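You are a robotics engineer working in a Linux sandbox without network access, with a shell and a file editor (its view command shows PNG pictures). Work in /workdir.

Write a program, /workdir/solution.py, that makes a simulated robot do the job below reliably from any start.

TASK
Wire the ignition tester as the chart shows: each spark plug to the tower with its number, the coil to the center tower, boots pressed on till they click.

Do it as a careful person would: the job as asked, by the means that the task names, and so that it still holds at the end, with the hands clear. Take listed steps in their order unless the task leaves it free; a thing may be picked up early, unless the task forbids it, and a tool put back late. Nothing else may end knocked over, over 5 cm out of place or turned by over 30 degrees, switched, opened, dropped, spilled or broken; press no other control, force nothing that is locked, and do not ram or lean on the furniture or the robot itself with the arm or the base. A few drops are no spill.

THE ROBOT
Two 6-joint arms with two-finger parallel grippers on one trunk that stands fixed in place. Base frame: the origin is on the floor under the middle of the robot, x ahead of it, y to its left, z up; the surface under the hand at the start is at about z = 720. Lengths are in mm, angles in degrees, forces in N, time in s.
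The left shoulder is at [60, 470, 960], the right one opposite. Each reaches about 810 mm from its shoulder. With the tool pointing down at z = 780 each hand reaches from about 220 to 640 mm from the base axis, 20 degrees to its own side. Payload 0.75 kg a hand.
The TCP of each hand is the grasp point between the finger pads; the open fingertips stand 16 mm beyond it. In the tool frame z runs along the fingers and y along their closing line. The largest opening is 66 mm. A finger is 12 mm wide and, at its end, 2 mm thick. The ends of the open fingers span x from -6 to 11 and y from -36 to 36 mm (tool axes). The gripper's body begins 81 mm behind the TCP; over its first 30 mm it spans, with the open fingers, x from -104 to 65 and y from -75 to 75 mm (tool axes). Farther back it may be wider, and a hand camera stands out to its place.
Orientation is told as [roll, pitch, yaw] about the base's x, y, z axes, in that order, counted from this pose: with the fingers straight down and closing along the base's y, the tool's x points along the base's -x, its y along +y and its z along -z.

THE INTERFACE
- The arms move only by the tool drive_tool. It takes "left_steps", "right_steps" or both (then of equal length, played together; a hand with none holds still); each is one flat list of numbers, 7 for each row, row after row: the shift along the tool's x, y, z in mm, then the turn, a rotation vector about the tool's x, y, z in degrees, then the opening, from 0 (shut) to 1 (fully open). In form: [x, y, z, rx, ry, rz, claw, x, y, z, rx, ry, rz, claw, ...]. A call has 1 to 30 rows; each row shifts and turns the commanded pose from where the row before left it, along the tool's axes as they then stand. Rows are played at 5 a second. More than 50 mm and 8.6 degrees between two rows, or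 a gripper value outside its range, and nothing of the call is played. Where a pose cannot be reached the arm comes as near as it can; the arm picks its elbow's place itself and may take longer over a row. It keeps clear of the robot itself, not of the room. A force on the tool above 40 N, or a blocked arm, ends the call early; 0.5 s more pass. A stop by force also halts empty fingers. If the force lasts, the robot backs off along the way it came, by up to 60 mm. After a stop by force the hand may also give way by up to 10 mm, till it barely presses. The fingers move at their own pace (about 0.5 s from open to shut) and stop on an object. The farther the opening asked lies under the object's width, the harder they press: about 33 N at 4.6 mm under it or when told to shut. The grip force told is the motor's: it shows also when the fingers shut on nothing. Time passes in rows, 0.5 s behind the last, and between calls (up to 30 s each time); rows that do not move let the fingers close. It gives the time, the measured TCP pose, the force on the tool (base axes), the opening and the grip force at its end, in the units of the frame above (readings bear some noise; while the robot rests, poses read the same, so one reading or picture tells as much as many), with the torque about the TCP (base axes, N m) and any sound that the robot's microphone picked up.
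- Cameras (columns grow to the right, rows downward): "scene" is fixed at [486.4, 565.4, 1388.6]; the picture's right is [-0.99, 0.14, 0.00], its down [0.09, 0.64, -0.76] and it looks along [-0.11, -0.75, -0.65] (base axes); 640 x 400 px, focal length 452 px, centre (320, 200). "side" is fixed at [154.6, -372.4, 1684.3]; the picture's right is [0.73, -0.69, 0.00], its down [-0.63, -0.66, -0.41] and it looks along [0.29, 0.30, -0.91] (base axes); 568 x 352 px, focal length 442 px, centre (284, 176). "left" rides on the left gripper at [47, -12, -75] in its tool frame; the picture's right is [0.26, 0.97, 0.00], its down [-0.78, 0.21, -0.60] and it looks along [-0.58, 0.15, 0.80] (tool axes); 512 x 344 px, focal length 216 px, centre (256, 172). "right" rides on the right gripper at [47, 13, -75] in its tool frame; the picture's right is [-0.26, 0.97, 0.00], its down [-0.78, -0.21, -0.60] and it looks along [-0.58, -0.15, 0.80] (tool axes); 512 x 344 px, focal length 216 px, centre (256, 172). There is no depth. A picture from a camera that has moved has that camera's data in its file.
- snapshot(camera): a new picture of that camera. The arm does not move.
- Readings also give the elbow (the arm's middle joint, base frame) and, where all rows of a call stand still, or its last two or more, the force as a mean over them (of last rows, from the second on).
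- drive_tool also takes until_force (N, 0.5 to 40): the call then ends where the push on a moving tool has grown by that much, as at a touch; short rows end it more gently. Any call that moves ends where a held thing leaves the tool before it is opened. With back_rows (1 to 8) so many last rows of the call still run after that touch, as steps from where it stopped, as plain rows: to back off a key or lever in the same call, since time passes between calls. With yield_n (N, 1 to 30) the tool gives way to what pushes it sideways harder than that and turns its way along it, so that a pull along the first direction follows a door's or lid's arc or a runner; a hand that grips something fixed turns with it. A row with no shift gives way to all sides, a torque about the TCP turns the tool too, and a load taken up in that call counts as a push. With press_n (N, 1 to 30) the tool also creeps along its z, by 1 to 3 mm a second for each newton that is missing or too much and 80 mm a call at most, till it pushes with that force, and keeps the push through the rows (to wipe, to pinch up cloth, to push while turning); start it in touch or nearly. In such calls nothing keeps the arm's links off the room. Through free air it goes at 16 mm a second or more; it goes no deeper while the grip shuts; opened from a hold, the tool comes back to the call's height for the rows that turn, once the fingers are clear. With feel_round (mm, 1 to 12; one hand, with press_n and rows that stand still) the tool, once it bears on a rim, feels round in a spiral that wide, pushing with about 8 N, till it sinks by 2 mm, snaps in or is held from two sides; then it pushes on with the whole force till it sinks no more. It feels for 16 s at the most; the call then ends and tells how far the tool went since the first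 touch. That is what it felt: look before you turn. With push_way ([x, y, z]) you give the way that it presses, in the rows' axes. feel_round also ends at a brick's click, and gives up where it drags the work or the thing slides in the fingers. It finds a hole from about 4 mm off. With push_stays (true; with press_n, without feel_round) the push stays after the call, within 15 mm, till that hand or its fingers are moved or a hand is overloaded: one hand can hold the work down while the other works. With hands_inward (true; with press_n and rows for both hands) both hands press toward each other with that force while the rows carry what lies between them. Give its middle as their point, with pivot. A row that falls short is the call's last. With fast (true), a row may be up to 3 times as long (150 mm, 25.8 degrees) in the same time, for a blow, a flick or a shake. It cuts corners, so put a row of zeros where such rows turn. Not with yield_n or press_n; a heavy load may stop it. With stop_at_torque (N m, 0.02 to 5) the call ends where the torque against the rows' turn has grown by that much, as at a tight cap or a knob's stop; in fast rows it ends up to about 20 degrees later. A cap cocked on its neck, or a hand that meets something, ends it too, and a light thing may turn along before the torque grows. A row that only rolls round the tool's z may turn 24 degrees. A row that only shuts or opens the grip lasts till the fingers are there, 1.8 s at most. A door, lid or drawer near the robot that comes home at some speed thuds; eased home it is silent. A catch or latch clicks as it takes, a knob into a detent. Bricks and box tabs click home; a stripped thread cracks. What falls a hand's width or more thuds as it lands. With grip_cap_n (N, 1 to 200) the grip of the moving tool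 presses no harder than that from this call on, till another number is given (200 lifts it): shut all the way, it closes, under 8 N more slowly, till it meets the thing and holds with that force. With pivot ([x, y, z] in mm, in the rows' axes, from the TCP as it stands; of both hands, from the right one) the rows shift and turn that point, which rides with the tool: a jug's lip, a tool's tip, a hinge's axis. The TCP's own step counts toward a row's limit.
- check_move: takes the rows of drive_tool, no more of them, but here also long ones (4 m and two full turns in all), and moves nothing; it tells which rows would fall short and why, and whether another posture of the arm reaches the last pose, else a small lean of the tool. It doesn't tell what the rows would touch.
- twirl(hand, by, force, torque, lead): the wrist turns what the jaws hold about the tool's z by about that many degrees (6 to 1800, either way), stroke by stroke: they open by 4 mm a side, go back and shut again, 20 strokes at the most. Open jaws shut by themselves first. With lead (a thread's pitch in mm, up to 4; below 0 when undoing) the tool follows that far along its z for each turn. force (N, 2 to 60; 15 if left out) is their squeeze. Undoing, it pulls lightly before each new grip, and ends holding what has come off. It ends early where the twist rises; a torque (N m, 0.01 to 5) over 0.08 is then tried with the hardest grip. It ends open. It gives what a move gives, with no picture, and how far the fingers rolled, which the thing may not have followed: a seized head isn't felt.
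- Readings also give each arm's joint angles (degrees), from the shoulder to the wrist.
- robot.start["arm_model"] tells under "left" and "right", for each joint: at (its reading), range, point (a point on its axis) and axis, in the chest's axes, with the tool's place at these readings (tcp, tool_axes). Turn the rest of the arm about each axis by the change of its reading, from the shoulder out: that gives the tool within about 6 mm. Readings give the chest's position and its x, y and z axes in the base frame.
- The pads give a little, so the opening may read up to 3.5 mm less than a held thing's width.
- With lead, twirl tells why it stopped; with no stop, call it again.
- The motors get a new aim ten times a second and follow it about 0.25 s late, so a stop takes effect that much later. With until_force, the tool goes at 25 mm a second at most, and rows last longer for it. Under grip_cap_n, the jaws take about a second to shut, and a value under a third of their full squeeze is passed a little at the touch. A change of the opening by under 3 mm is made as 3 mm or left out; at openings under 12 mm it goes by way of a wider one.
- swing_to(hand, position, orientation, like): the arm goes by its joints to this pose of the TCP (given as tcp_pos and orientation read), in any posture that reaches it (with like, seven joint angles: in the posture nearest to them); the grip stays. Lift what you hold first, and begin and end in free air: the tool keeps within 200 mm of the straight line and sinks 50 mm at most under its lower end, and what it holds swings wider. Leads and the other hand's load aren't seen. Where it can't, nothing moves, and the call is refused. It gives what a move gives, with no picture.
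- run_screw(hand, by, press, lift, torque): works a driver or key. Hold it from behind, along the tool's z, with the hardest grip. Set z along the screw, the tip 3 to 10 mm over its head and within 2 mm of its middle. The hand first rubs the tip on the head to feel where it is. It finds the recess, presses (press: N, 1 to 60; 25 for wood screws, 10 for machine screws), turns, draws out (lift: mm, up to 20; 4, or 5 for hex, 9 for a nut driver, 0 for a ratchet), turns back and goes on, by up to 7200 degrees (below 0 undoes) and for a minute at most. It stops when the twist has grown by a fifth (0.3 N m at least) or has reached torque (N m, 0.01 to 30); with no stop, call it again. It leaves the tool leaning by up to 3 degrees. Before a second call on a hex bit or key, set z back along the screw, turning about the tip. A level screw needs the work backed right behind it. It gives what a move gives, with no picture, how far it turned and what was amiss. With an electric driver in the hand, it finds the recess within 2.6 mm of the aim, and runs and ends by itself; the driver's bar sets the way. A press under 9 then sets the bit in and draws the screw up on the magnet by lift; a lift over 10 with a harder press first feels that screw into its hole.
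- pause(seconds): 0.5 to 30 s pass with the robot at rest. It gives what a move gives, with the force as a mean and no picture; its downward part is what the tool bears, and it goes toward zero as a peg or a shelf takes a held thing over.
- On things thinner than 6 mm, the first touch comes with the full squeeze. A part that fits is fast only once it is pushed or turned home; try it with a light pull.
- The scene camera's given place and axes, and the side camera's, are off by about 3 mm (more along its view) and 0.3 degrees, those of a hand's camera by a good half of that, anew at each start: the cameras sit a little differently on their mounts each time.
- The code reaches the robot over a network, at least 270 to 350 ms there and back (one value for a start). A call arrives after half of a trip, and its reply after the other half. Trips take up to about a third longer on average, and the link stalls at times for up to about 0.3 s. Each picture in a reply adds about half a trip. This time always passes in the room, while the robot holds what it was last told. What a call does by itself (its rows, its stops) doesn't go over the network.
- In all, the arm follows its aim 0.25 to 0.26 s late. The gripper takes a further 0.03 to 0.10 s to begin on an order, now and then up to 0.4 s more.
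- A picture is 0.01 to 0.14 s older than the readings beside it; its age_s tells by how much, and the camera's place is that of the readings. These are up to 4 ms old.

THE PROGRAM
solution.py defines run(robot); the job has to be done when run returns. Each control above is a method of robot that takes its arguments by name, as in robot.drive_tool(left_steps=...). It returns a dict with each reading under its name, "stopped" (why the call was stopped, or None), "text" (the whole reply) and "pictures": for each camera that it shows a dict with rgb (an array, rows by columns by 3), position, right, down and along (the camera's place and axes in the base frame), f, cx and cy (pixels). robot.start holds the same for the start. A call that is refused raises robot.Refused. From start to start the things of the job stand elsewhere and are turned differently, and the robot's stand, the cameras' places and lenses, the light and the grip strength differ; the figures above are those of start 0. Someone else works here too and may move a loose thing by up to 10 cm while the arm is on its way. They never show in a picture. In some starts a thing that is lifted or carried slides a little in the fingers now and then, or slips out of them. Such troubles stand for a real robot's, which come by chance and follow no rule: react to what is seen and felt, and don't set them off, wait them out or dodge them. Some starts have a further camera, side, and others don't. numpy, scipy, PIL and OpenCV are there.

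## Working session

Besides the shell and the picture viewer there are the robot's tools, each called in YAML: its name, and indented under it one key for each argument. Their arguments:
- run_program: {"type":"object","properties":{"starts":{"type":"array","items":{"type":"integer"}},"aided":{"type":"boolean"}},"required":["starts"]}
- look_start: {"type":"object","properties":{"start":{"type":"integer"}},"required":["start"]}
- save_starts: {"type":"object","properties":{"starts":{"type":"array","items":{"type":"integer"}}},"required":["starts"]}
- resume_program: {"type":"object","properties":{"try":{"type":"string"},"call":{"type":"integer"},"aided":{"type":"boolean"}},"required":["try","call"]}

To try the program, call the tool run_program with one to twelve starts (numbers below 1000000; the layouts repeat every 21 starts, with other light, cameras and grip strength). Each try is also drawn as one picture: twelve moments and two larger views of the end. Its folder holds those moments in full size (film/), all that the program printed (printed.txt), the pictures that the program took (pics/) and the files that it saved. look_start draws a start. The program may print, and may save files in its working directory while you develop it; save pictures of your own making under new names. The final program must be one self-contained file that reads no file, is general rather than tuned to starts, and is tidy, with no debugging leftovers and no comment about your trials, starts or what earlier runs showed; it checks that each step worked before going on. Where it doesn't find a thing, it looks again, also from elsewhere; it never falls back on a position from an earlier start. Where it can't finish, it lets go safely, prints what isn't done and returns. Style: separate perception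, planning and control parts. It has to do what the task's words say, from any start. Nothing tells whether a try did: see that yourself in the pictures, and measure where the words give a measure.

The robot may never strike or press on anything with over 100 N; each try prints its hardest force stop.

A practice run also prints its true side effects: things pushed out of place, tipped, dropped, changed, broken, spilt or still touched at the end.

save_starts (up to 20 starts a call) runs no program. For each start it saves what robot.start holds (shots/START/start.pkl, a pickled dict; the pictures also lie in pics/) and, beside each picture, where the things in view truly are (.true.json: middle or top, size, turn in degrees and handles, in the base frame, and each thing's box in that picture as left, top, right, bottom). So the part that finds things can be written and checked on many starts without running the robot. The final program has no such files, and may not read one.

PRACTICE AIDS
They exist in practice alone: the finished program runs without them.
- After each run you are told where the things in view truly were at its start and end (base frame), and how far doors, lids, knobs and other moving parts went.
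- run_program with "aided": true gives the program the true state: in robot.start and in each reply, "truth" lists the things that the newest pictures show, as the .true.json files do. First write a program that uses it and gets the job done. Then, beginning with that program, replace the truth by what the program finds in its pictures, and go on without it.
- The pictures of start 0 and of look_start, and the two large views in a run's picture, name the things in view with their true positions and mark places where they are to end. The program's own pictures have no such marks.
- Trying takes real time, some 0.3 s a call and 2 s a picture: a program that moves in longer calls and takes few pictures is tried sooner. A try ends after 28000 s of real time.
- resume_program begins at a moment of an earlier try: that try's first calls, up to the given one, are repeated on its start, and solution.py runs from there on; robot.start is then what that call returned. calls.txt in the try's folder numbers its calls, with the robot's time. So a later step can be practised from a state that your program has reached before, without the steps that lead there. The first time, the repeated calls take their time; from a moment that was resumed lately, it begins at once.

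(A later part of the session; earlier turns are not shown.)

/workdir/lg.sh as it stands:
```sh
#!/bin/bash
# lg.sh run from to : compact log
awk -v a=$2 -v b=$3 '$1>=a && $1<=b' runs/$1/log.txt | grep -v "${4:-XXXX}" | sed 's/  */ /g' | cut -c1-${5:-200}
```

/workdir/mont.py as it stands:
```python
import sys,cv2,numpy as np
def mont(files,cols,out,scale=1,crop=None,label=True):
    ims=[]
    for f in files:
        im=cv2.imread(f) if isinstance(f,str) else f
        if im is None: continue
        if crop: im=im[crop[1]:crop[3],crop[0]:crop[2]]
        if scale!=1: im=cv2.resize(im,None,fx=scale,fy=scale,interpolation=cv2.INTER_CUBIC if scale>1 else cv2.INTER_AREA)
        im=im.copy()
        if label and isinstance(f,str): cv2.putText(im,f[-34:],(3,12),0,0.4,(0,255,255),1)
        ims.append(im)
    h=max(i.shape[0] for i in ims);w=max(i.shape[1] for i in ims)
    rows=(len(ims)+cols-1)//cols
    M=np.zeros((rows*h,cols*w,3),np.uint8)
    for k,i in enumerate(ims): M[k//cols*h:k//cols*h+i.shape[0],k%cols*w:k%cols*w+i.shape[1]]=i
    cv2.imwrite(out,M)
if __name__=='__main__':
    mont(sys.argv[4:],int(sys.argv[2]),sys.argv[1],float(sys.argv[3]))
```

```bash
cd /workdir && cat src/t_task.py && cat src/r_handle.py
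```

```text
from r_handle import *  # DEV
import os  # DEV
# ----------------------------------------------------------------------------
# The job.
# ----------------------------------------------------------------------------

# Each post, with the post that holds the other end of its lead by then. The task sets no order; the cap is
# filled from the back to the front, because a seated boot bars the fingers' way to the towers behind it.
STEPS = [("plug 3", None), ("tower 3", "plug 3"), ("plug 2", None), ("tower 2", "plug 2"), ("center tower", "coil"),
         ("plug 4", None), ("tower 4", "plug 4"), ("plug 1", None), ("tower 1", "plug 1")]
if os.path.exists("/workdir/dev_steps.txt"): STEPS = eval(open("/workdir/dev_steps.txt").read())  # DEV
VIEWPOINTS = {
    "right": [([-150, -50, 300], [0, 0, 20]), ([-150, -250, 300], [0, 0, 0]), ([-110, -330, 330], [0, -10, 90])],
    "left": [([-190, 120, 300], [0, 0, -20]), ([-230, 280, 300], [0, -25, -30]), ([-110, 260, 310], [0, -10, -90])]}
LEAD_ENDS = [(-140, -300), (-140, 150), (-160, 360)]


class Job:
    """Wires the tester one boot at a time, the far towers first: look, choose, take, press on, let go."""

    ROUNDS, LOOKS = 6, 3

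    def __init__(self, robot):
        self.rig = Rig(robot)

    def locate_tester(self):
        """Find the tester with the fixed cameras, else with the hands' cameras from several places."""
        rig = self.rig

        def pictures():
            yield from (rig.picture(name) for name in rig.fixed_cameras)
            for hand in rig.hands:
                hand.follow([hand.parking])
            yield from (rig.picture(name) for name in rig.fixed_cameras)
            for hand in rig.hands:
                sign = np.sign(hand.model.shoulder[1])
                for y, yaw in ((200, -30), (80, -10), (300, -50)):
                    posture = hand.model.nearest(tool_pose([330, sign * y, 1050], [0, -20, sign * yaw]), hand.joints, 5)
                    if posture is not None and hand.follow([posture]):
                        yield rig.picture(hand.side)
                hand.follow([hand.parking])

        best = None, 0.45
        for picture in pictures():
            best = max(best, find_tester(picture), key=lambda found: found[1])
            note("tester", best[1])  # DEV
            if best[1] > 0.6:
                break
        if best[0] is None:
            raise Setback("the tester is not found")
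        for hand in rig.hands:
            hand.calibration = Calibration(hand.model, invert(best[0]), hand.told_mount)

    def survey(self, targets=()):
        """Look at the bench from both hands and the fixed cameras, more closely at the targets, and find all leads."""
        rig, views = self.rig, []
        for hand in sorted(rig.hands, key=lambda hand: hand.is_parked):
            rig.park(rig.other(hand))
            planner, body = rig.planner(hand), Body.bare(WIDEST)
            stances = [cheapest(planner.stance(tool_pose(np.add(position, shift), orientation), body)
                                for shift in ([0, 0, 0], [-40, 0, 10], [-40, 0, 50]))
                       for position, orientation in VIEWPOINTS[hand.side]]
            for stance in stances + [stance for target in targets for stance in planner.glances(target)]:
                if stance and rig.travel(hand, stance.posture, opening=WIDEST):
                    view = rig.view(hand)
                    if view.picture.placed or views and stance not in stances and hand.calibration.views >= 6:
                        views.append(view)
            rig.park(hand)
        if len(views) < 3:
            self.locate_tester()
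            raise Setback("the hands' cameras did not see the tester where it was")
        arms = [part for hand in rig.hands for part in hand.solids()]
        for name in rig.fixed_cameras:
            picture = rig.picture(name)
            if place_fixed_camera(picture, rig.hands[0].calibration.origin(), rig.landmarks(), arms):
                views.append(View(picture, rig.landmarks() + arms))
        rig.loose = Survey(views, list(rig.seated.values())).boots
        A = list(rig.seated.values()) + rig.loose  # DEV
        for k, b in enumerate(A): note("  boot", k, b.post or "", b.colour[0], b.middle.round(), b.way * 10, b.score, "mate", A.index(b.mate) if b.mate else "-", b.margin, b.support)  # DEV
        keep("survey", dict(views=[dict(rgb=v.picture.rgb.astype(np.uint8), f=v.picture.focal, c=v.picture.centre, camera=v.camera, horizon=np.minimum(v.horizon, 1e4).astype(np.float16)) for v in views], boots=A, cal=[h.calibration for h in rig.hands], joints=[h.joints for h in rig.hands]))  # DEV

    def find_plan(self, strategy):
        """Survey the bench and choose what to do; look again from other sides while the boot is in doubt."""
        targets, rig = [], self.rig
        for looks in range(1, self.LOOKS + 1):
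            self.survey(targets + strategy.halts[-2:])
            boots = strategy.candidates()
            clear = any(strategy.is_certain(boot) and (boot.score > 0.7 or looks > 1) for boot in boots)
            plan = strategy.choose() if clear or boots and looks == self.LOOKS else None
            if plan:
                note("plan", strategy.post, plan.hand.side, plan.boot.middle.round(), plan.kind, plan.cost, plan.landing.landed.middle if hasattr(plan, "landing") else "", plan.grasp.point)  # DEV
                return plan
            note("LOOK AGAIN", strategy.post, len(boots))  # DEV
            targets = [rig.seated[strategy.anchor].path[-1]] if strategy.anchor else []
            targets = targets + LEAD_ENDS if looks > 1 or not targets else targets
        print(f"{strategy.post}: the boot for it is " + ("out of reach" if boots else "not found"))

    def connect(self, post, anchor):
        """Seat one boot on the post; anchor is the post that holds the other end of its lead, if any."""
        strategy = Strategy(self.rig, post, anchor)
        handling = Handling(self.rig, strategy)
        for _ in range(self.ROUNDS):
            try:
                plan = self.find_plan(strategy)
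                if plan is None:
                    break
                handling.carry_out(plan)
            except Setback as setback:
                print(f"{post}: {setback}")
                note("SETBACK", post, setback)  # DEV
                handling.recover()
            if post in self.rig.seated:
                break

    def run(self):
        """Returns what is not done."""
        rig = self.rig
        self.locate_tester()
        for post, anchor in STEPS * 2:
            if post not in rig.seated and (anchor is None or anchor in rig.seated):
                self.connect(post, anchor)
        for hand in rig.hands:
            rig.park(hand)
        return ([f"no boot on {post}" for post, _ in STEPS if post not in rig.seated]
                + [f"no click from {post}" for post in rig.unheard])


def run(robot):
    try:
        faults = Job(robot).run()
    except Setback as setback:
        faults = [str(setback)]
    print("Not done: " + ", ".join(faults) if faults else "Done: all nine boots clicked home.")
from q_press import *  # DEV


class Handling:
    """Carries out what a strategy has chosen."""

    def __init__(self, rig, strategy):
        self.rig, self.strategy = rig, strategy

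    def carry_out(self, plan):
        hand = plan.hand
        self.take(hand, plan.boot, plan.grasp)
        lifted = hand.glide(shifted(hand.tool, lift_of(plan.grasp, plan.boot)))
        if not lifted and not hand.fell_short and abs(hand.force[2]) > 15:
            raise Setback("the lead does not come up")
        if hand.width < plan.grasp.thickness - 4:
            raise Setback("the lead slipped out of the fingers")
        if plan.kind == "halt":
            self.lay_down(hand, plan.landing)
            self.strategy.halts.append(plan.landing.landed.middle)
        elif plan.kind == "both hands":
            self.seat(self.hand_over(hand))
        else:
            self.trail(hand)
            self.seat(hand)

    def take(self, hand, boot, grasp, sure=False):
        """Close the fingers on a boot or its cable. Unless its place is sure, a boot must be seen there."""
        sure = sure or self.strategy.missed(hand, grasp) > 0
        self.strategy.misses.append((hand, grasp.point))
        hand.grip(grasp.opening)
        if not self.rig.travel(hand, grasp.posture, wanted=boot):
            raise Setback("the way to the boot is blocked")
        if grasp.thickness > 2 * CABLE_RADIUS:
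            grasp = self.look_closer(hand, boot, grasp, sure)
        self.close_in(hand, grasp)
        hand.grip(0)
        note("width", hand.width)  # DEV
        if not grasp.thickness - 4 < hand.width < grasp.thickness + 1.5:
            raise Setback(f"the fingers closed to {hand.width:.0f} mm")
        hand.boot, hand.grasp = boot, grasp
        hand.held = hold_of(grasp) if grasp.from_mouth < 2 * BOOT_LENGTH else None

    @staticmethod
    def close_in(hand, grasp):
        """Go from the standoff to the grasp in steps, and no farther if the fingers are held back.

        For a cable on the table they go on down till they touch lightly, so that it cannot escape under them.
        """
        free = None
        for back in (18, 7, 0, 0):
            goal = shifted(grasp.tool, -grasp.side * back)
            step = difference(hand.tool, goal)
            done = norm(step[:3]) < 1.2 or hand.step(step)
            note("  down", difference(hand.tool, grasp.tool), hand.force)  # DEV
            free = hand.force if free is None else free
            if not done or difference(hand.tool, goal)[:3] @ grasp.side > 6 and (free - hand.force) @ grasp.side > 17:
                raise Setback("the fingers met something")
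        for _ in range(4 if grasp.point[2] <= CABLE_RADIUS and grasp.point[0] > TABLE_EDGE else 0):
            if hand.force[2] > free[2] + 3 or not hand.step(np.r_[-2 * EZ, 0, 0, 0]):
                break
            note("  feel", hand.tool[:3, 3], hand.force)  # DEV

    def look_closer(self, hand, boot, grasp, sure):
        """The grasp, corrected by a picture from near. Where the outline is dim, the colours must still be there."""
        view = self.rig.view(hand)
        spread = np.array([4, 4, 2, 2, 6] if boot.lying else [4, 4, 4, 6, 6])
        guess = invert(hand.tool) @ boot_frame(boot.mouth, boot.way)
        frame, quality = fit_boot(view.picture, guess, spread, hand.width)
        frame = hand.tool @ frame
        note("closer", quality, frame[:3, 3] - boot.mouth, angle_between(-frame[:3, 2], boot.way), Evidence([view]).settle(boot.tail, boot.way, boot.colour, (1.5, 1)).score)  # DEV
        if quality < 0.57 or angle_between(-frame[:3, 2], boot.way) > 25:
            if sure or Evidence([view]).settle(boot.tail, boot.way, boot.colour, (1.5, 1)).score > 0.25:
                return grasp
            raise Setback("the boot is not where it was")
        boot.place(frame[:3, 3], -frame[:3, 2])
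        better = self.rig.planner(hand, wanted=boot).grasp_tool(
            boot.mouth - GRIP_FROM_MOUTH * boot.way, grasp.sign * boot.way, grasp.side, grasp.lean, grasp.skew,
            grasp.opening, grasp.thickness)
        if better is None:
            raise Setback("the boot lies too deep for the fingers")
        better.sign = grasp.sign
        return better

    def hand_over(self, giver):
        """Hold the boot out by its cable, and return the hand that has taken it."""
        rig, boot, taker = self.rig, giver.boot, self.rig.other(giver)

        def planner():
            boot.hang(giver.tool @ giver.held)
            return rig.planner(taker, wanted=boot).beside(arm_spheres(giver.calibration, giver.joints, giver.width))

        for attempt in range(4):
            meeting = self.strategy.meeting(giver, giver.held, boot)
            if meeting is None or not rig.travel(giver, meeting.posture) or giver.width < 2:
                break
            taking = planner().transfer(boot, self.strategy.seatings[taker])
            note("meeting", meeting.cost, boot.middle, boot.way * 10, taking and taking.cost)  # DEV
            if taking and self.sight_offer(giver, rig.planner(taker, wanted=boot).peeks(taking.grasp)):
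                taking = planner().transfer(boot, self.strategy.seatings[taker])
                note("taking", taking and taking.cost, taking and angle_between(taking.grasp.side, boot.held_from))  # DEV
                fair = taking and taking.cost < meeting.cost + 2 + 3 * attempt
                if fair and self.take_over(taker, boot, taking.grasp):
                    self.let_go(giver, [-50 * giver.tool[:3, 2]])
                    rig.park(giver)
                    return taker
            rig.park(taker)
        raise Setback("the boot cannot be passed to the other hand")

    def take_over(self, taker, boot, grasp):
        try:
            self.take(taker, boot, grasp, sure=True)
        except Setback:
            self.let_go(taker, [-STANDOFF * grasp.side])
        return taker.boot is boot

    def sight_offer(self, giver, stances):
        """The other hand looks from several sides how the boot hangs from the giver's fingers."""
        rig, taker, frame = self.rig, self.rig.other(giver), giver.tool @ giver.held
        views = [rig.view(taker) for stance in stances if rig.travel(taker, stance.posture, WIDEST, giver.boot)]
        if len(views) < 2:
            return False
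        pinch = apply(giver.tool @ invert(giver.grasp.tool), giver.grasp.point)
        length = giver.grasp.from_mouth - BOOT_LENGTH
        seen = Evidence(views).dangling(pinch, -frame[:3, 2], length, giver.boot.colour)
        note("offer", len(views), seen.score, angle_between(seen.way, -frame[:3, 2]), apply(invert(frame), seen.mouth))  # DEV
        keep("offer", dict(views=[dict(rgb=v.picture.rgb.astype(np.uint8), f=v.picture.focal, c=v.picture.centre, camera=v.camera, horizon=np.minimum(v.horizon, 1e4).astype(np.float16)) for v in views], boots=[seen, copy.copy(giver.boot)], args=(pinch, -frame[:3, 2], length, giver.boot.colour)))  # DEV
        if seen.score < 0.5:
            return False
        across = unit(np.cross(seen.way, frame[:3, 1]))
        giver.held = invert(giver.tool) @ pose(np.stack([across, np.cross(across, seen.way), -seen.way], 1), seen.mouth)
        return True

    def trail(self, hand):
        """Go the way that leaves the lead's free end on the open table, unless the hand would swing it about."""
        boot, post = hand.boot, self.strategy.post
        planner, best = self.rig.planner(hand, carried=boot), None
        seating = planner.seating(hand.held, post)
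        for detour in detours(boot, post) if seating and boot.mate and not boot.mate.post else ():
            if best is None or detour.cost < best.cost:
                straight = norm(detour.via - POST_TIPS[post]) < 1
                hover = Choice(0, posture=None) if straight else planner.hover(hand.held, detour.via, seating.posture)
                if hover and hover.cost < 4:
                    best = cheapest([best, Choice(detour.cost + 0.3 * hover.cost, posture=hover.posture)])
                if hover and best and best.posture is hover.posture: note("detour", detour.via, detour.cost, hover.cost)  # DEV
        if best is not None and best.posture is not None:
            self.rig.travel(hand, best.posture)

    def seat(self, hand):
        """Carry the held boot to the post, press it on and let go."""
        rig, post, boot = self.rig, self.strategy.post, hand.boot
        for attempt in range(3):
            before = hand.held
            seating = rig.planner(hand, carried=boot).seating(hand.held, post)
            if seating is None or not rig.travel(hand, seating.posture):
                raise Setback("the way is blocked" if hand.width > 12 else "the boot slipped out of the fingers")
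            note("seating", seating.heading, seating.cost, hand.joints)  # DEV
            if not hand.measure_hold(0.5 - 0.1 * attempt):
                if attempt == 2:
                    raise Setback("the boot is not seen in the fingers")
                hand.glide(shifted(hand.tool, EZ * 20 - 25 * bearing(seating.heading + 50 * attempt)))
                hand.measure_hold()
            elif norm(before[:3, 3] - hand.held[:3, 3]) < 7 and angle_between(before[:3, 2], hand.held[:3, 2]) < 6:
                break
        press = Press(hand, post, seating.heading)
        try:
            press.run()
        finally:
            if press.clicked or press.entered:
                rig.record(boot, post, press.clicked)
                self.let_go(hand, [-45 * hand.tool[:3, 2], -60 * bearing(seating.heading)])

    def let_go(self, hand, away):
        """Open the fingers and draw them off."""
        hand.boot = hand.grasp = hand.held = None
        if not hand.grip(max(hand.width + 11, 22)) or hand.width < 20:
            hand.grip(hand.opening)
        for shift in away:
            if not hand.glide(shifted(hand.tool, shift)):
                break

    def lay_down(self, hand, landing):
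        above = hand.calibration.posture(shifted(landing.tool, lift_of(hand.grasp, hand.boot)), landing.posture)
        if not self.rig.travel(hand, landing.posture if above is None else above):
            raise Setback("the way to a free place is blocked")
        hand.glide(landing.tool)
        self.let_go(hand, [-30 * hand.tool[:3, 2] + 30 * EZ])

    def recover(self):
        """Empty the hands. A lead goes back to where it was taken, or to another free place."""
        for hand in sorted(self.rig.hands, key=lambda hand: hand.boot is not None):
            if hand.boot is not None and hand.width > 4 and hand.tool[2, 3] > 45 and not self.is_on_post(hand):
                planner, others = self.rig.planner(hand, hand.boot), [b for b in self.rig.loose if b is not hand.boot]
                back = planner.stance(shifted(hand.grasp.tool, 8 * EZ), Body.bare(hand.grasp.opening), 1.0)
                landings = [back] * bool(back and hand.grasp.point[2] < 50 and hand.grasp.point[0] < -85)
                for landing in (landings + planner.landings(hand.grasp, hand.boot, others))[:3]:
                    with contextlib.suppress(Setback):
                        self.lay_down(hand, landing)
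                        break
            if hand.opening < WIDEST and not hand.is_parked:
                self.let_go(hand, [-30 * hand.tool[:3, 2] + 15 * EZ])
            self.rig.park(hand)

    @staticmethod
    def is_on_post(hand):
        return hand.held is not None and any(
            norm(apply(hand.tool, hand.held[:3, 3]) - tip + EZ * 14) < 13 for tip in POST_TIPS.values())
```

```bash
cd /workdir && cat src/p_control.py && cat src/q_press.py
```

```text
from n_strategy import *  # DEV
# ----------------------------------------------------------------------------
# Control: moving the arms, handling the leads and pressing the boots on.
# ----------------------------------------------------------------------------


class Setback(Exception):
    """A step did not work; the job goes on from a new look."""


class Hand:
    """Drives one arm. Tool poses and forces are in the bench frame.

    While the hand holds a lead it knows the boot, the grasp, and (held) the boot's frame in the tool frame.
    """

    STIFFNESS = np.array([1.0, 3.7, 4.2, 0.85, 2.3, 0.6])
    PLAY = np.array([0.38, 1.4, 0.75, 0.45, 0.42, 0.3]) / 2

    def __init__(self, rig, side):
        self.rig, self.side = rig, side
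        self.model = ArmModel(rig.robot.start, side)
        self.aim = self.told_tool
        self.told_mount = invert(self.aim) @ rig.picture(side).told
        self.calibration = Calibration(self.model, np.eye(4), self.told_mount)
        self.opening, self.slack = self.width, np.zeros(6)
        self.boot = self.grasp = self.held = None
        self.fell_short = False
        parking = tool_pose([300, 0.8 * self.model.shoulder[1], 1060], [0, 0, 0])
        self.parking = min(self.model.inverse(parking), key=lambda q: abs(q[3]))

    def reading(self, name):
        return self.rig.readings[f"{self.side}_{name}"]

    @property
    def width(self):
        return self.reading("grip_width")

    @property
    def told_tool(self):
        return tool_pose(self.reading("tcp_pos"), self.reading("orientation"))

    @property
    def joints(self):
        """The joint readings, sharpened by the reading of the tool's pose."""
        joints = np.array(self.reading("joint angles"))[self.model.REAL_JOINTS]
        weights = 1 / np.array([0.4] * 3 + [0.06] * 3)
        rows = self.model.jacobian(joints) * weights[:, None]
        misfit = difference(self.model.forward(joints), self.told_tool) * weights
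        return joints + np.linalg.solve(rows.T @ rows + np.eye(6) / 0.05 ** 2, rows.T @ misfit)

    @property
    def tool(self):
        return self.calibration.tool(self.joints)

    @property
    def force(self):
        told = self.rig.readings.get(f"{self.side}_mean force", self.reading("force"))
        return self.calibration.origin()[:3, :3] @ told

    @property
    def is_parked(self):
        return np.abs(self.joints - self.parking)[:3].max() < 5

    @property
    def aimed_joints(self):
        found = self.model.nearest(self.aim, self.joints, -5)
        return self.joints if found is None else found

    def play(self, aims):
        """Send commanded poses (base frame) as rows. False if they were refused, stopped or fell short."""
        robot, self.fell_short = self.rig.robot, False
        for first in range(0, len(aims), 30):
            chain, rows = [self.aim] + aims[first:first + 30], []
            for step in (invert(a) @ b for a, b in zip(chain, chain[1:])):
                rows += [*step[:3, 3], *turn_vector(step[:3, :3]), min(1.0, self.opening / WIDEST)]
            try:
                reply = robot.drive_tool(**{f"{self.side}_steps": [float(value) for value in rows]})
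            except robot.Refused:
                note("REFUSED", sys.exc_info()[1])  # DEV
                return False
            self.aim, self.rig.readings = chain[-1], reply
            self.rig.listen(reply)
            extra = [l for l in reply["text"].split("\n") if not l.startswith(("t:", "left_", "right_", "chest", "stops so far", self.side + " joints allow"))]  # DEV
            sys.modules["devlog"].T[0] = reply["t"]  # DEV
            if extra: note("   !", extra)  # DEV
            self.fell_short = "short by" in reply["text"] and "measured one" not in reply["text"]
            if self.fell_short or "measured one" in reply["text"]:
                self.aim, self.slack = self.told_tool, np.zeros(6)
                return False
        return True

    def follow(self, postures, pace=1.0):
        """Move through the postures on straight lines in joint space."""
        aims, last, before = [], self.aimed_joints, self.joints
        for posture in postures:
            count = max(1, int(np.ceil(np.abs(posture - last).max() / (11 * pace))))
            while True:
                leg = [aims[-1] if aims else self.aim]
                leg += [self.model.forward(last + (posture - last) * k / count) for k in range(1, count + 1)]
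                steps = np.array([difference(a, b) for a, b in zip(leg, leg[1:])])
                if norm(steps[:, :3]).max() < 40 * pace and norm(steps[:, 3:]).max() < 8 * pace or count > 200:
                    break
                count += 1
            aims, before, last = aims + leg[1:], last, posture
        done = self.play(aims + aims[-1:])
        if done:
            self.slack = np.clip(self.slack + (last - before), -self.PLAY, self.PLAY)
        return done

    def step(self, step, push=np.zeros(3), free=True, rows=2, pace=30.0, and_back=False):
        """Move the tool by a small step and add a force to its push, for good or only for a moment.

        In free air each joint's command first crosses what is left of its friction band.
        """
        to_base, joints = self.calibration.origin()[:3, :3].T, self.joints
        jacobian, weights = self.model.jacobian(joints), np.array([1, 1, 1, 2, 2, 2.0])
        weighted = jacobian * weights[:, None]
        wish = np.r_[to_base @ step[:3], to_base @ step[3:]] * weights
        change = np.linalg.solve(weighted.T @ weighted + 0.02 * np.eye(6), weighted.T @ wish)
        if free:
            matters = np.clip(np.abs(change) * norm(weighted.T) / 0.3, 0, 1)
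            change += (np.sign(change) * self.PLAY - self.slack) * 0.8 * matters
        load = np.degrees(jacobian[:3].T @ (to_base @ push)) / 1000 / self.STIFFNESS
        aimed = self.aimed_joints
        count = int(np.ceil(max(norm((jacobian @ (change + load))[:3]) / pace, np.abs(change + load).max() / 4, 1e-3)))
        aims = [self.model.forward(aimed + (change + load) * k / count) for k in range(1, count + 1)]
        done = self.play(aims + aims[-1:] * (rows - 1) + [self.aim] * 2 * and_back)
        if done:
            self.slack = np.clip(self.slack + change - (self.joints - joints), -self.PLAY, self.PLAY)
        return done

    def grip(self, opening):
        self.opening = opening
        return self.play([self.aim] * 3)

    def look(self):
        """A picture of the hand's camera, placed on the bench."""
        picture = self.rig.picture(self.side)
        blinds = finger_parts(self.width)
        if self.held is not None:
            blinds += [part.placed(self.held) for part in lathe((0, 0), [(-3, 12), (55, 12)], "screen")]
        self.calibration.observe(picture, self.joints, self.rig.landmarks(), blinds)
        note("look", self.side, picture.placed, picture.fit.quality, picture.fit.count, picture.fit.x @ picture.fit.x)  # DEV
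        return picture

    def measure_hold(self, least_quality=0.5):
        """Find how the held boot sits in the fingers now. False if it is not seen there."""
        if not -4 < self.width - 2 * BOOT_RADIUS < 2.5:
            raise Setback("the boot is not in the fingers")
        frame, quality = fit_held_boot(self.look(), self.held, self.width)
        note("hold", frame[:3, 3], angle_between(-frame[:3, 2], EZ), quality)  # DEV
        if quality > least_quality:
            self.held = frame
        return quality > least_quality

    def glide(self, tool):
        """Go to a near pose on a straight line."""
        start = self.tool
        step = difference(start, tool)
        count = int(max(norm(step[:3]) / 30, norm(step[3:]) / 10)) + 1
        postures = [self.joints]
        for k in range(1, count + 1):
            postures.append(self.calibration.posture(nudged(start, step * k / count), postures[-1], 2.0))
            if postures[-1] is None or np.abs(postures[-1] - postures[-2]).max() > 70:
                postures.pop()
                break
        sag = np.clip(self.aimed_joints - postures[0] - self.slack, -1.5, 1.5)
        done = len(postures) > 1 and self.follow([q + sag for q in postures[1:]], 0.6)
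        return done and len(postures) > count

    def spheres(self):
        """The arm, and the boot that it holds, as an obstacle for the other one."""
        spheres = [arm_spheres(self.calibration, self.joints, self.width)]
        if self.held is not None:
            spheres.append(beads(*apply(self.tool @ self.held, [6 * EZ, BOOT_LENGTH * EZ]), BOOT_RADIUS))
        return np.vstack(spheres)

    def solids(self):
        """The arm as it hides things from other cameras."""
        tool, (shoulder, elbow, wrist) = self.calibration.skeleton(self.joints)
        hand = [part.placed(tool) for part in finger_parts(self.width) + wrist_parts()]
        return hand + [rod(shoulder, elbow, 70), rod(elbow, wrist, 45)]


class Rig:
    """The robot with its last readings and what it knows of the boots; moves the arms by planned paths."""

    def __init__(self, robot):
        self.robot, self.readings, self.clicks = robot, robot.start, 0
        self.fixed_cameras = [name for name in ("scene", "side") if name in robot.start["pictures"]]
        self.seated, self.loose, self.unheard = {"coil": seated_boot("coil", "blue")}, [], []
        if os.path.exists("/workdir/dev_seated.txt") and robot.start["t"] > 5: self.seated.update({p: seated_boot(p, "blue" if "center" in p else "yellow") for p, t in eval(open("/workdir/dev_seated.txt").read()) if t < robot.start["t"]})  # DEV
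        self.tester = tester_parts()
        self.hands = [Hand(self, "right"), Hand(self, "left")]

    def listen(self, reply):
        heard = [line for line in reply["text"].split("\n") if line.startswith("heard")]
        self.clicks += sum("snap" in line or "click" in line for line in heard)

    def picture(self, camera):
        reply = self.robot.snapshot(camera=camera)
        self.listen(reply)
        if "heard" in reply["text"]: note("   ! snapshot", reply["text"])  # DEV
        return Picture(reply["pictures"][camera])

    def landmarks(self):
        boots = [boot for boot in self.seated.values() if boot.post != "coil"]
        return self.tester + [part for boot in boots for part in boot_parts(boot_frame(boot.mouth, boot.way))]

    def view(self, hand):
        picture = hand.look()
        fingers = [part.placed(picture.camera @ invert(picture.mount)) for part in finger_parts(hand.width)]
        return View(picture, self.landmarks() + fingers + self.other(hand).solids())

    def record(self, boot, post, clicked):
        """Note that the boot now sits on the post; where its lead runs is not known till the next survey."""
        self.seated[post] = seated_boot(post, boot.colour)
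        self.unheard += [post] * (not clicked)
        self.loose = [other for other in self.loose if other not in (boot, boot.mate)]
        if boot.is_tethered:
            self.seated[boot.mate.post] = seated_boot(boot.mate.post, boot.colour)

    def other(self, hand):
        return self.hands[1 - self.hands.index(hand)]

    def planner(self, hand, carried=None, wanted=None):
        boots = list(self.seated.values()) + self.loose
        obstacles = Obstacles(hand.calibration.origin(), boots, self.other(hand).spheres(), carried, wanted)
        return Planner(hand.calibration, obstacles, hand.joints)

    def travel(self, hand, posture, opening=None, wanted=None):
        """Go to the posture, and set the opening there. False if there is no path or the arm met something."""
        body, boot = Body(hand.width, hand.held), hand.boot
        for _ in range(3):
            postures = self.planner(hand, boot, wanted).path(posture, body, boot, hand.grasp)
            if postures is None:
                continue
            if not hand.follow(postures, 0.7 if boot else 1.0) and not hand.fell_short:
                return False
            if np.abs(hand.joints - posture).max() < (2.5 if hand.fell_short else 25):
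                return opening in (None, hand.opening) or hand.grip(opening)
        return False

    def park(self, hand):
        """Take the hand out of the way; where it is hemmed in or caught in a lead, draw it back along its fingers."""
        for back, escape in ((50, [0, 0, 0]), (25, [-70, 0, 0]), (25, [0, 0, 40]), (25, [-30, 0, 60])):
            if hand.is_parked or self.travel(hand, hand.parking):
                break
            hand.glide(shifted(hand.tool, escape - back * hand.tool[:3, 2]))
from p_control import *  # DEV


class Press:
    """Presses the held boot onto a post until it clicks, starting about 30 mm over the tip."""

    ENTERED, HARDEST = 10.0, 34.0

    def __init__(self, hand, post, heading):
        self.hand, self.tip, self.heading = hand, POST_TIPS[post], heading
        self.radial = unit((self.tip - hand.calibration.skeleton(hand.joints)[1][0]) * [1, 1, 0])
        self.across = np.cross(EZ, self.radial)
        self.drag, self.load = np.zeros(3), np.zeros(3)
        self.clicks_before, self.entered = hand.rig.clicks, False

    @property
    def clicked(self):
        return self.hand.rig.clicks > self.clicks_before

    @property
    def mouth(self):
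        """Where the mouth is, from the tip."""
        return apply(self.hand.tool, self.hand.held[:3, 3]) - self.tip

    @property
    def astray(self):
        return norm(self.mouth[:2]) > 6.5

    def error(self, height, aside=0.0):
        return difference(self.hand.tool, seat_pose(self.hand.held, self.tip + aside, self.heading, height))

    def run(self):
        """Afterwards the boot has clicked, or at least sits deep on the post."""
        for attempt, ahead in enumerate((0, 0, 2.5, -2.5)):
            aside = ahead * bearing(self.heading)
            self.line_up(aside)
            self.entered = self.enter(17.0 + 2 * attempt, aside)
            if self.entered:
                break
            self.draw_off()
        else:
            raise Setback("the boot does not go onto the post")
        self.drive_home()
        for _ in range(2):
            if not self.clicked and self.grip_anew():
                self.drive_home()

    def move_to(self, height, aside=0.0):
        step, sideways = self.error(height, aside), (self.mouth - aside) @ self.across
        if abs(sideways) < 0.8:
            step[:3] += self.across * sideways
        done = self.hand.step(step)
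        note("  al", self.mouth, self.error(self.mouth[2])[3:], self.hand.force)  # DEV
        if not done:
            raise Setback("the arm was stopped over the post")

    def line_up(self, aside):
        """Come down to just over the tip, measuring boot and post in one picture on the way."""
        self.move_to(22)
        self.move_to(13)
        self.drag = self.hand.force * [1, 1, 0]
        self.hand.measure_hold()
        for height in (9, 5.5, 2.5, 1.5, 1.5):
            self.move_to(height, aside)
            mouth = self.mouth - aside
            if mouth[2] < 4 and abs(mouth @ self.radial) < 0.9 and abs(mouth @ self.across) < 1.4:
                break

    def bear(self, advance, extra, sway=0.0):
        """A step in touch: sink, push harder, and give way to what presses from the side.

        The joints' friction shows as a side force; deep on the post less of it is allowed for.
        """
        allowed = np.clip(0.3 * self.drag, -3, 3) if self.entered else np.clip(0.6 * self.drag, -8, 8)
        push = 0.55 * (self.hand.force * [1, 1, 0] - allowed) - EZ * extra + sway
        tilt = self.error(self.mouth[2])[3:]
        upright = 0.6 * tilt * (not self.entered or norm(tilt[:2]) > 1.5)
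        done = self.hand.step(np.r_[-EZ * advance, upright], push, free=False, rows=3)
        self.load = self.load + push if done else np.zeros(3)
        note("  pr", self.mouth, tilt, self.hand.force, self.load)  # DEV
        return done

    def enter(self, limit, aside):
        """Ease the mouth over the tip. False if it catches on the tip or slides past the post."""
        self.hand.step(self.error(-7, aside) * [0.7, 0.7, 1, 0.7, 0.7, 0.7], pace=3)
        gain, stalls, self.load = 3.0, 0, np.zeros(3)
        for _ in range(14):
            height, force = self.mouth[2], self.hand.force[2]
            if self.clicked or height < -self.ENTERED:
                return self.clicked or not self.astray
            stalls += force > limit - 3 and gain < 0.8
            extra = min(0.0 if gain > 1.5 else 3.0, limit - force)
            sway = self.radial * 5.0 * (-1) ** stalls * (stalls > 0)
            if stalls > 2 or self.hand.width < 12 or not self.bear(min(3.0, 1.1 * max(gain, 0.3)), extra, sway):
                break
            gain = height - self.mouth[2]
        self.unload()
        return self.clicked or self.hand.width > 12 and self.mouth[2] < 3 - self.ENTERED and not self.astray

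    def drive_home(self):
        """Push harder step by step; at the limit rock the boot and give it short shoves."""
        hand, gain, stalls = self.hand, 2.0, 0
        for _ in range(30):
            height, force = self.mouth[2], hand.force[2]
            stalls += force > self.HARDEST - 3 and gain < 0.8
            if self.clicked or stalls > 7 or height < -SEATED_DEPTH - 5 or hand.width < 12:
                break
            if stalls in (3, 5, 7):
                stalls += 1
                if not hand.step(np.zeros(6), -EZ * (4 + 2 * stalls), free=False, and_back=True):
                    self.load = np.zeros(3)
                note("  shove", self.mouth, hand.force)  # DEV
            else:
                sway = (self.radial + 0.5 * self.across) * 4.0 * (-1) ** stalls * (force > self.HARDEST - 3)
                extra = min(0.0 if gain > 1.5 else 3.5, self.HARDEST - force)
                stalls += not self.bear(min(2.5, 1.1 * max(gain, 0.2)), extra, sway)
            gain = height - self.mouth[2]
        if self.clicked:
            self.bottom_out()
        self.unload()

    def bottom_out(self):
        """Push on after the click for as long as the boot sinks."""
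        for _ in range(3):
            height, spare = self.mouth[2], self.HARDEST - norm(self.hand.force)
            if spare < 0 or not self.bear(1.5, min(1.0, spare - 2)) or height - self.mouth[2] < 0.6:
                break

    def unload(self):
        self.hand.step(np.zeros(6), -self.load, free=False)
        self.load = np.zeros(3)

    def grip_anew(self):
        """Take the boot, which stands on the post, a little higher up. False if that does not work."""
        hand, depth = self.hand, 17.0
        if hand.width > 14 and hand.measure_hold():
            self.entered = not self.astray
            depth = -self.mouth[2]
        if not self.entered:
            raise Setback("the boot is beside the post")
        lean = np.clip(angle_between(hand.held[:3, 2], -EZ), 45, 70)
        hand.grip(30)
        hand.held = nominal_hold(lean, 6.0, 36.0)
        for _ in range(3):
            hand.step(self.error(-depth))
        hand.grip(0)
        if hand.width < 12:
            self.entered = False
            raise Setback("the boot did not stay on the post")
        return hand.width > 14 and hand.measure_hold()

    def draw_off(self):
        """Take a boot that has not gone on off the post again."""
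        self.drag = -self.drag
        for _ in range(14):
            if self.mouth[2] > 0 or self.hand.force[2] < -28 or not self.bear(-4.0, -1.5):
                break
        if self.mouth[2] < -3:
            raise Setback("the boot is stuck on the post")
        self.hand.step(np.r_[EZ * (30 - self.mouth[2]), 0, 0, 0], -self.load)
        self.hand.measure_hold()
```

```bash
cd /workdir && ./lg.sh 030_start109 400 530 zzzz 200 | tail -70; ls runs/030_start109 runs/030_start109/film; cat runs/030_start109/printed.txt | tail
```

```text
417 pr [ 0.3 -0.7 -21. ] [-0.3 -0.5 0.3] [-0.5 -0.6 23.8] [ -2.5 -2.4 -14.5]
424 path 2 0.0 True [50, 26, 104, -78, 29, 100] [55, 17, 104, -63, 38, 87] [56, 10, 81, -21, 87, 54] [54, 23, 64, -1, 96, 37]
429 look right True 0.66 386 0.24
429 path 0 0.0 True [54, 23, 64, -2, 96, 38] [34, -6, 103, -1, 86, 38]
431 look right True 0.8 300 0.26
431 path 0 0.0 True [34, -6, 103, -1, 87, 38] [12, -10, 101, 9, 89, -75]
435 look right True 0.74 438 0.06
435 path 0 0.0 True [12, -9, 102, 9, 89, -75] [21, -19, 110, 0, 89, 21]
439 path 0 0.0 True [21, -20, 111, 0, 89, 21] [56, 26, 60, -3, 92, 30]
444 look left True 0.63 246 0.3
444 path 0 0.0 True [56, 26, 61, -3, 92, 30] [54, -24, 116, -12, 64, 20]
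446 look left True 0.67 164 0.04
446 path 0 0.0 True [54, -24, 116, -11, 64, 20] [35, 8, 77, 6, 89, -61]
450 look left True 0.75 343 0.04
450 path 0 0.0 True [35, 8, 78, 6, 89, -61] [21, -19, 110, 0, 89, 21]
454 boot 0 coil b [ 0. 150. 145.] [ -0. -0. -10.] 1.0 mate 6 16.12 0.66
454 boot 1 plug 3 y [ 0. -230. 86.] [ -0. -0. -10.] 1.0 mate 2 50.0 0.93
454 boot 2 tower 3 y [ 31. 31. 139.] [ -0. -0. -10.] 1.0 mate 1 50.0 0.93
454 boot 3 plug 2 y [ 0. -180. 86.] [ -0. -0. -10.] 1.0 mate 4 50.0 0.9
454 boot 4 tower 2 y [ 31. -31. 139.] [ -0. -0. -10.] 1.0 mate 3 50.0 0.9
454 boot 5 y [ -74. -278. 9.] [ -0.3 -10. 0. ] 0.98 mate 8 10.82 0.97
454 boot 6 b [-114. 245. 9.] [-10. 0.2 0. ] 0.98 mate 0 16.12 0.66
454 boot 7 y [-108. 96. 12.] [ 0.7 9.8 -1.6] 0.98 mate 9 11.14 0.98
454 boot 8 y [-97. 170. 9.] [-0.2 10. -0. ] 0.94 mate 5 10.82 0.97
454 boot 9 y [ -85. -352. 9.] [ 0.7 -10. -0. ] 0.93 mate 7 11.14 0.98
454 seatings [1.7 3. 5.2 9.3] [1.6 2.9 5.4 9.5]
454 option direct left [-114. 245. 9.] 4.49 grasp 1.46 54 32.0 1 32.0 rel 0.16
454 plan center tower left [-114. 245. 9.] direct 4.49 [-107.5 245.2 9. ]
462 path 0 0.0 True [21, -19, 110, 1, 89, 21] [29, 58, 61, 18, 91, 31]
465 look left False 0.0 0 0.0
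465 closer 0.95 [1.9 1.8 1.2] 0.68 1.0
467 down [ -0.6 0.1 -19.2 0.2 -0. -0.2] [ 3.9 -1.9 3.9]
468 down [-0.2 -0.6 -7.2 0. 0.1 -0.5] [-9.2 4.3 4.2]
469 down [-0.3 0.1 1.8 0. 0.5 -0.3] [-7.9 4.1 4.8]
470 down [ 0.6 0. 1.1 -0.1 0.1 0. ] [-16. 7.7 4.2]
472 width 16.1
474 path 57 0.5 True [29, 57, 60, 18, 92, 31] [24, 38, 64, 13, 101, 22] [52, 25, 78, -53, 24, 89] [57, 49, 57, -51, 35, 61]
482 seating -20 2.49 [ 56.4 47.8 57.7 -51. 34.7 61.3]
482 look left True 0.55 112 0.65
482 hold [23.8 -1. 25.6] 52.27 0.77
485 al [ 3. 2. 21.] [-0.2 0.1 0.3] [-10.5 18.6 1.6]
486 al [ 1.7 0.1 14.3] [-0.3 0.4 0.1] [-0.5 4.8 3.1]
486 look left True 0.55 136 1.85
486 hold [23.9 -1.1 25.7] 52.17 0.73
488 al [ 0.3 -0.4 7.8] [-0.2 0.2 -0.3] [0.5 3.4 4.2]
489 al [-1. -0.5 4.9] [-0.2 -0.1 -0.1] [ 7.2 -9.5 0.7]
490 al [-0.4 -0.7 0. ] [0.1 0.1 0.2] [ 2.3 -1. 4.4]
494 pr [-0. -0.2 -9.4] [-0.1 0.2 0.2] [-1.5 4.5 6.8] [ 0.7 -1.7 0. ]
495 pr [ -0.5 -0.3 -12.7] [-0.4 0.3 0.5] [-7.4 13. 6.7] [ 0. -0.8 0. ]
496 pr [ -0.4 0. -14.9] [-0.2 -0.1 0.3] [-4.6 8.4 7.7] [-4. 5.6 0. ]
498 pr [ -0.3 0. -15. ] [-0. -0.4 -0.3] [-1.7 0.5 10.4] [-6.4 9.4 0. ]
499 pr [ -0.2 0.2 -16.3] [ 0.1 -0.2 -0.3] [-4. 6.1 14. ] [-7.3 8.9 -3.5]
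500 pr [ -0.5 0.1 -16.8] [ 0.1 -0.3 -0.4] [-0.7 0.7 18.7] [-9.4 11.5 -7. ]
502 ! ['heard: snap']
502 pr [ -1.5 0.1 -21.6] [ 0.2 -0.3 -0.4] [ 1.7 -1.5 21. ] [ -9.7 11. -10.5]
503 pr [ -1.5 0.1 -21.6] [ 0.2 -0.7 -0.6] [ 3.8 -3.8 22. ] [ -8.6 9.4 -11.5]
509 path 0 0.0 True [62, 37, 84, -69, 32, 86] [60, 21, 67, -3, 91, 34]
512 ! ['stopped in row 11 (left hand): the force on the tool passed its limit at 52 N (the readings are from after the stop); the commanded pose is now the measured one']
512 path 0 0.0 True [55, 27, 70, -21, 74, 47] [54, -23, 123, -13, 57, 22]
513 ! ['stopped in row 3 (left hand): the force on the tool passed its limit at 45 N (the readings are from after the stop); the commanded pose is now the measured one']
513 path 0 0.0 True [54, 24, 75, -21, 70, 46] [35, 8, 85, 6, 82, -62]
515 ! ['stopped in row 4 (left hand): the force on the tool passed its limit at 40 N (the readings are from after the stop); the commanded pose is now the measured one']
515 path 0 0.0 True [52, 24, 75, -18, 70, 34] [21, -19, 110, 0, 89, 21]
518 path 0 0.0 True [21, -19, 110, 0, 89, 21] [50, 29, 57, -1, 98, 33]
520 look right True 0.7 462 0.16
520 path 0 0.0 True [50, 29, 57, -1, 98, 33] [30, 0, 98, -1, 85, 34]
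523 look right True 0.75 303 0.44
523 path 0 0.0 True [30, 1, 97, -1, 86, 33] [12, -10, 101, 9, 89, -75]
527 look right True 0.74 447 0.18
527 path 0 0.0 True [12, -9, 101, 9, 89, -76] [21, -19, 110, 0, 89, 21]
runs/030_start109:
calls.txt
film
film.png
log.txt
offer01.pkl
offer02.pkl
pics
printed.txt
solution.py
survey01.pkl
survey02.pkl
survey03.pkl
survey04.pkl
survey05.pkl
survey06.pkl
survey07.pkl
survey08.pkl
survey09.pkl

runs/030_start109/film:
00_0s.png
01_33s.png
02_78s.png
03_119s.png
04_164s.png
05_242s.png
06_336s.png
07_506s.png
08_590s.png
09_662s.png
10_795s.png
11_867s.png
Done: all nine boots clicked home.
```

```bash
cd /workdir && cat pk.py | head -40; ls runs/030_start109/pics | wc -l; grep -n "" runs/030_start109/calls.txt | awk 'NR>=255 && NR<=290' | cut -c1-160
```

```text
import sys,glob,re
from mont import mont
def pics_at(run,times):
    out=[]
    calls=[l.split() for l in open(f'/workdir/runs/{run}/calls.txt')]
    sn=[(int(c[0]),float(c[1])) for c in calls if c[3]=='snapshot']
    fs=sorted(glob.glob(f'/workdir/runs/{run}/pics/*.png'));fs=[f for f in fs if not f.split('/')[-1].startswith('000')]
    fs.sort(key=lambda f:int(f.split('/')[-1].split('_')[0]))
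    assert len(fs)==len(sn),(len(fs),len(sn))
    for t in times:
        k=min(range(len(sn)),key=lambda k:abs(sn[k][1]-t-0.6));out.append(fs[k])
    return out
if __name__=='__main__':
    fs=[]
    for a in sys.argv[3:]:
        run,ts=a.split(':');fs+=pics_at(run,[float(t) for t in ts.split(',')])
    print(fs);mont(fs,int(sys.argv[1]),'v/m.png',float(sys.argv[2]))
216
255:255 490.3 s drive_tool
256:256 492.1 s drive_tool
257:257 493.5 s drive_tool
258:258 494.9 s drive_tool
259:259 496.3 s drive_tool
260:260 497.6 s drive_tool
261:261 499.0 s drive_tool
262:262 500.4 s drive_tool
263:263 501.8 s drive_tool
264:264 503.2 s drive_tool
265:265 504.6 s drive_tool
266:266 506.0 s drive_tool
267:267 507.6 s drive_tool
268:268 509.2 s drive_tool
269:269 512.0 s drive_tool
270:270 513.2 s drive_tool
271:271 514.6 s drive_tool
272:272 517.6 s drive_tool
273:273 520.4 s drive_tool
274:274 520.7 s snapshot
275:275 523.2 s drive_tool
276:276 523.5 s snapshot
277:277 527.1 s drive_tool
278:278 527.4 s snapshot
279:279 530.8 s drive_tool
280:280 531.1 s snapshot
281:281 531.8 s snapshot
282:282 540.2 s drive_tool
283:283 544.0 s drive_tool
284:284 544.3 s snapshot
285:285 545.8 s drive_tool
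286:286 547.0 s drive_tool
287:287 548.2 s drive_tool
288:288 549.4 s drive_tool
289:289 551.0 s drive_tool
290:290 552.5 s drive_tool
```

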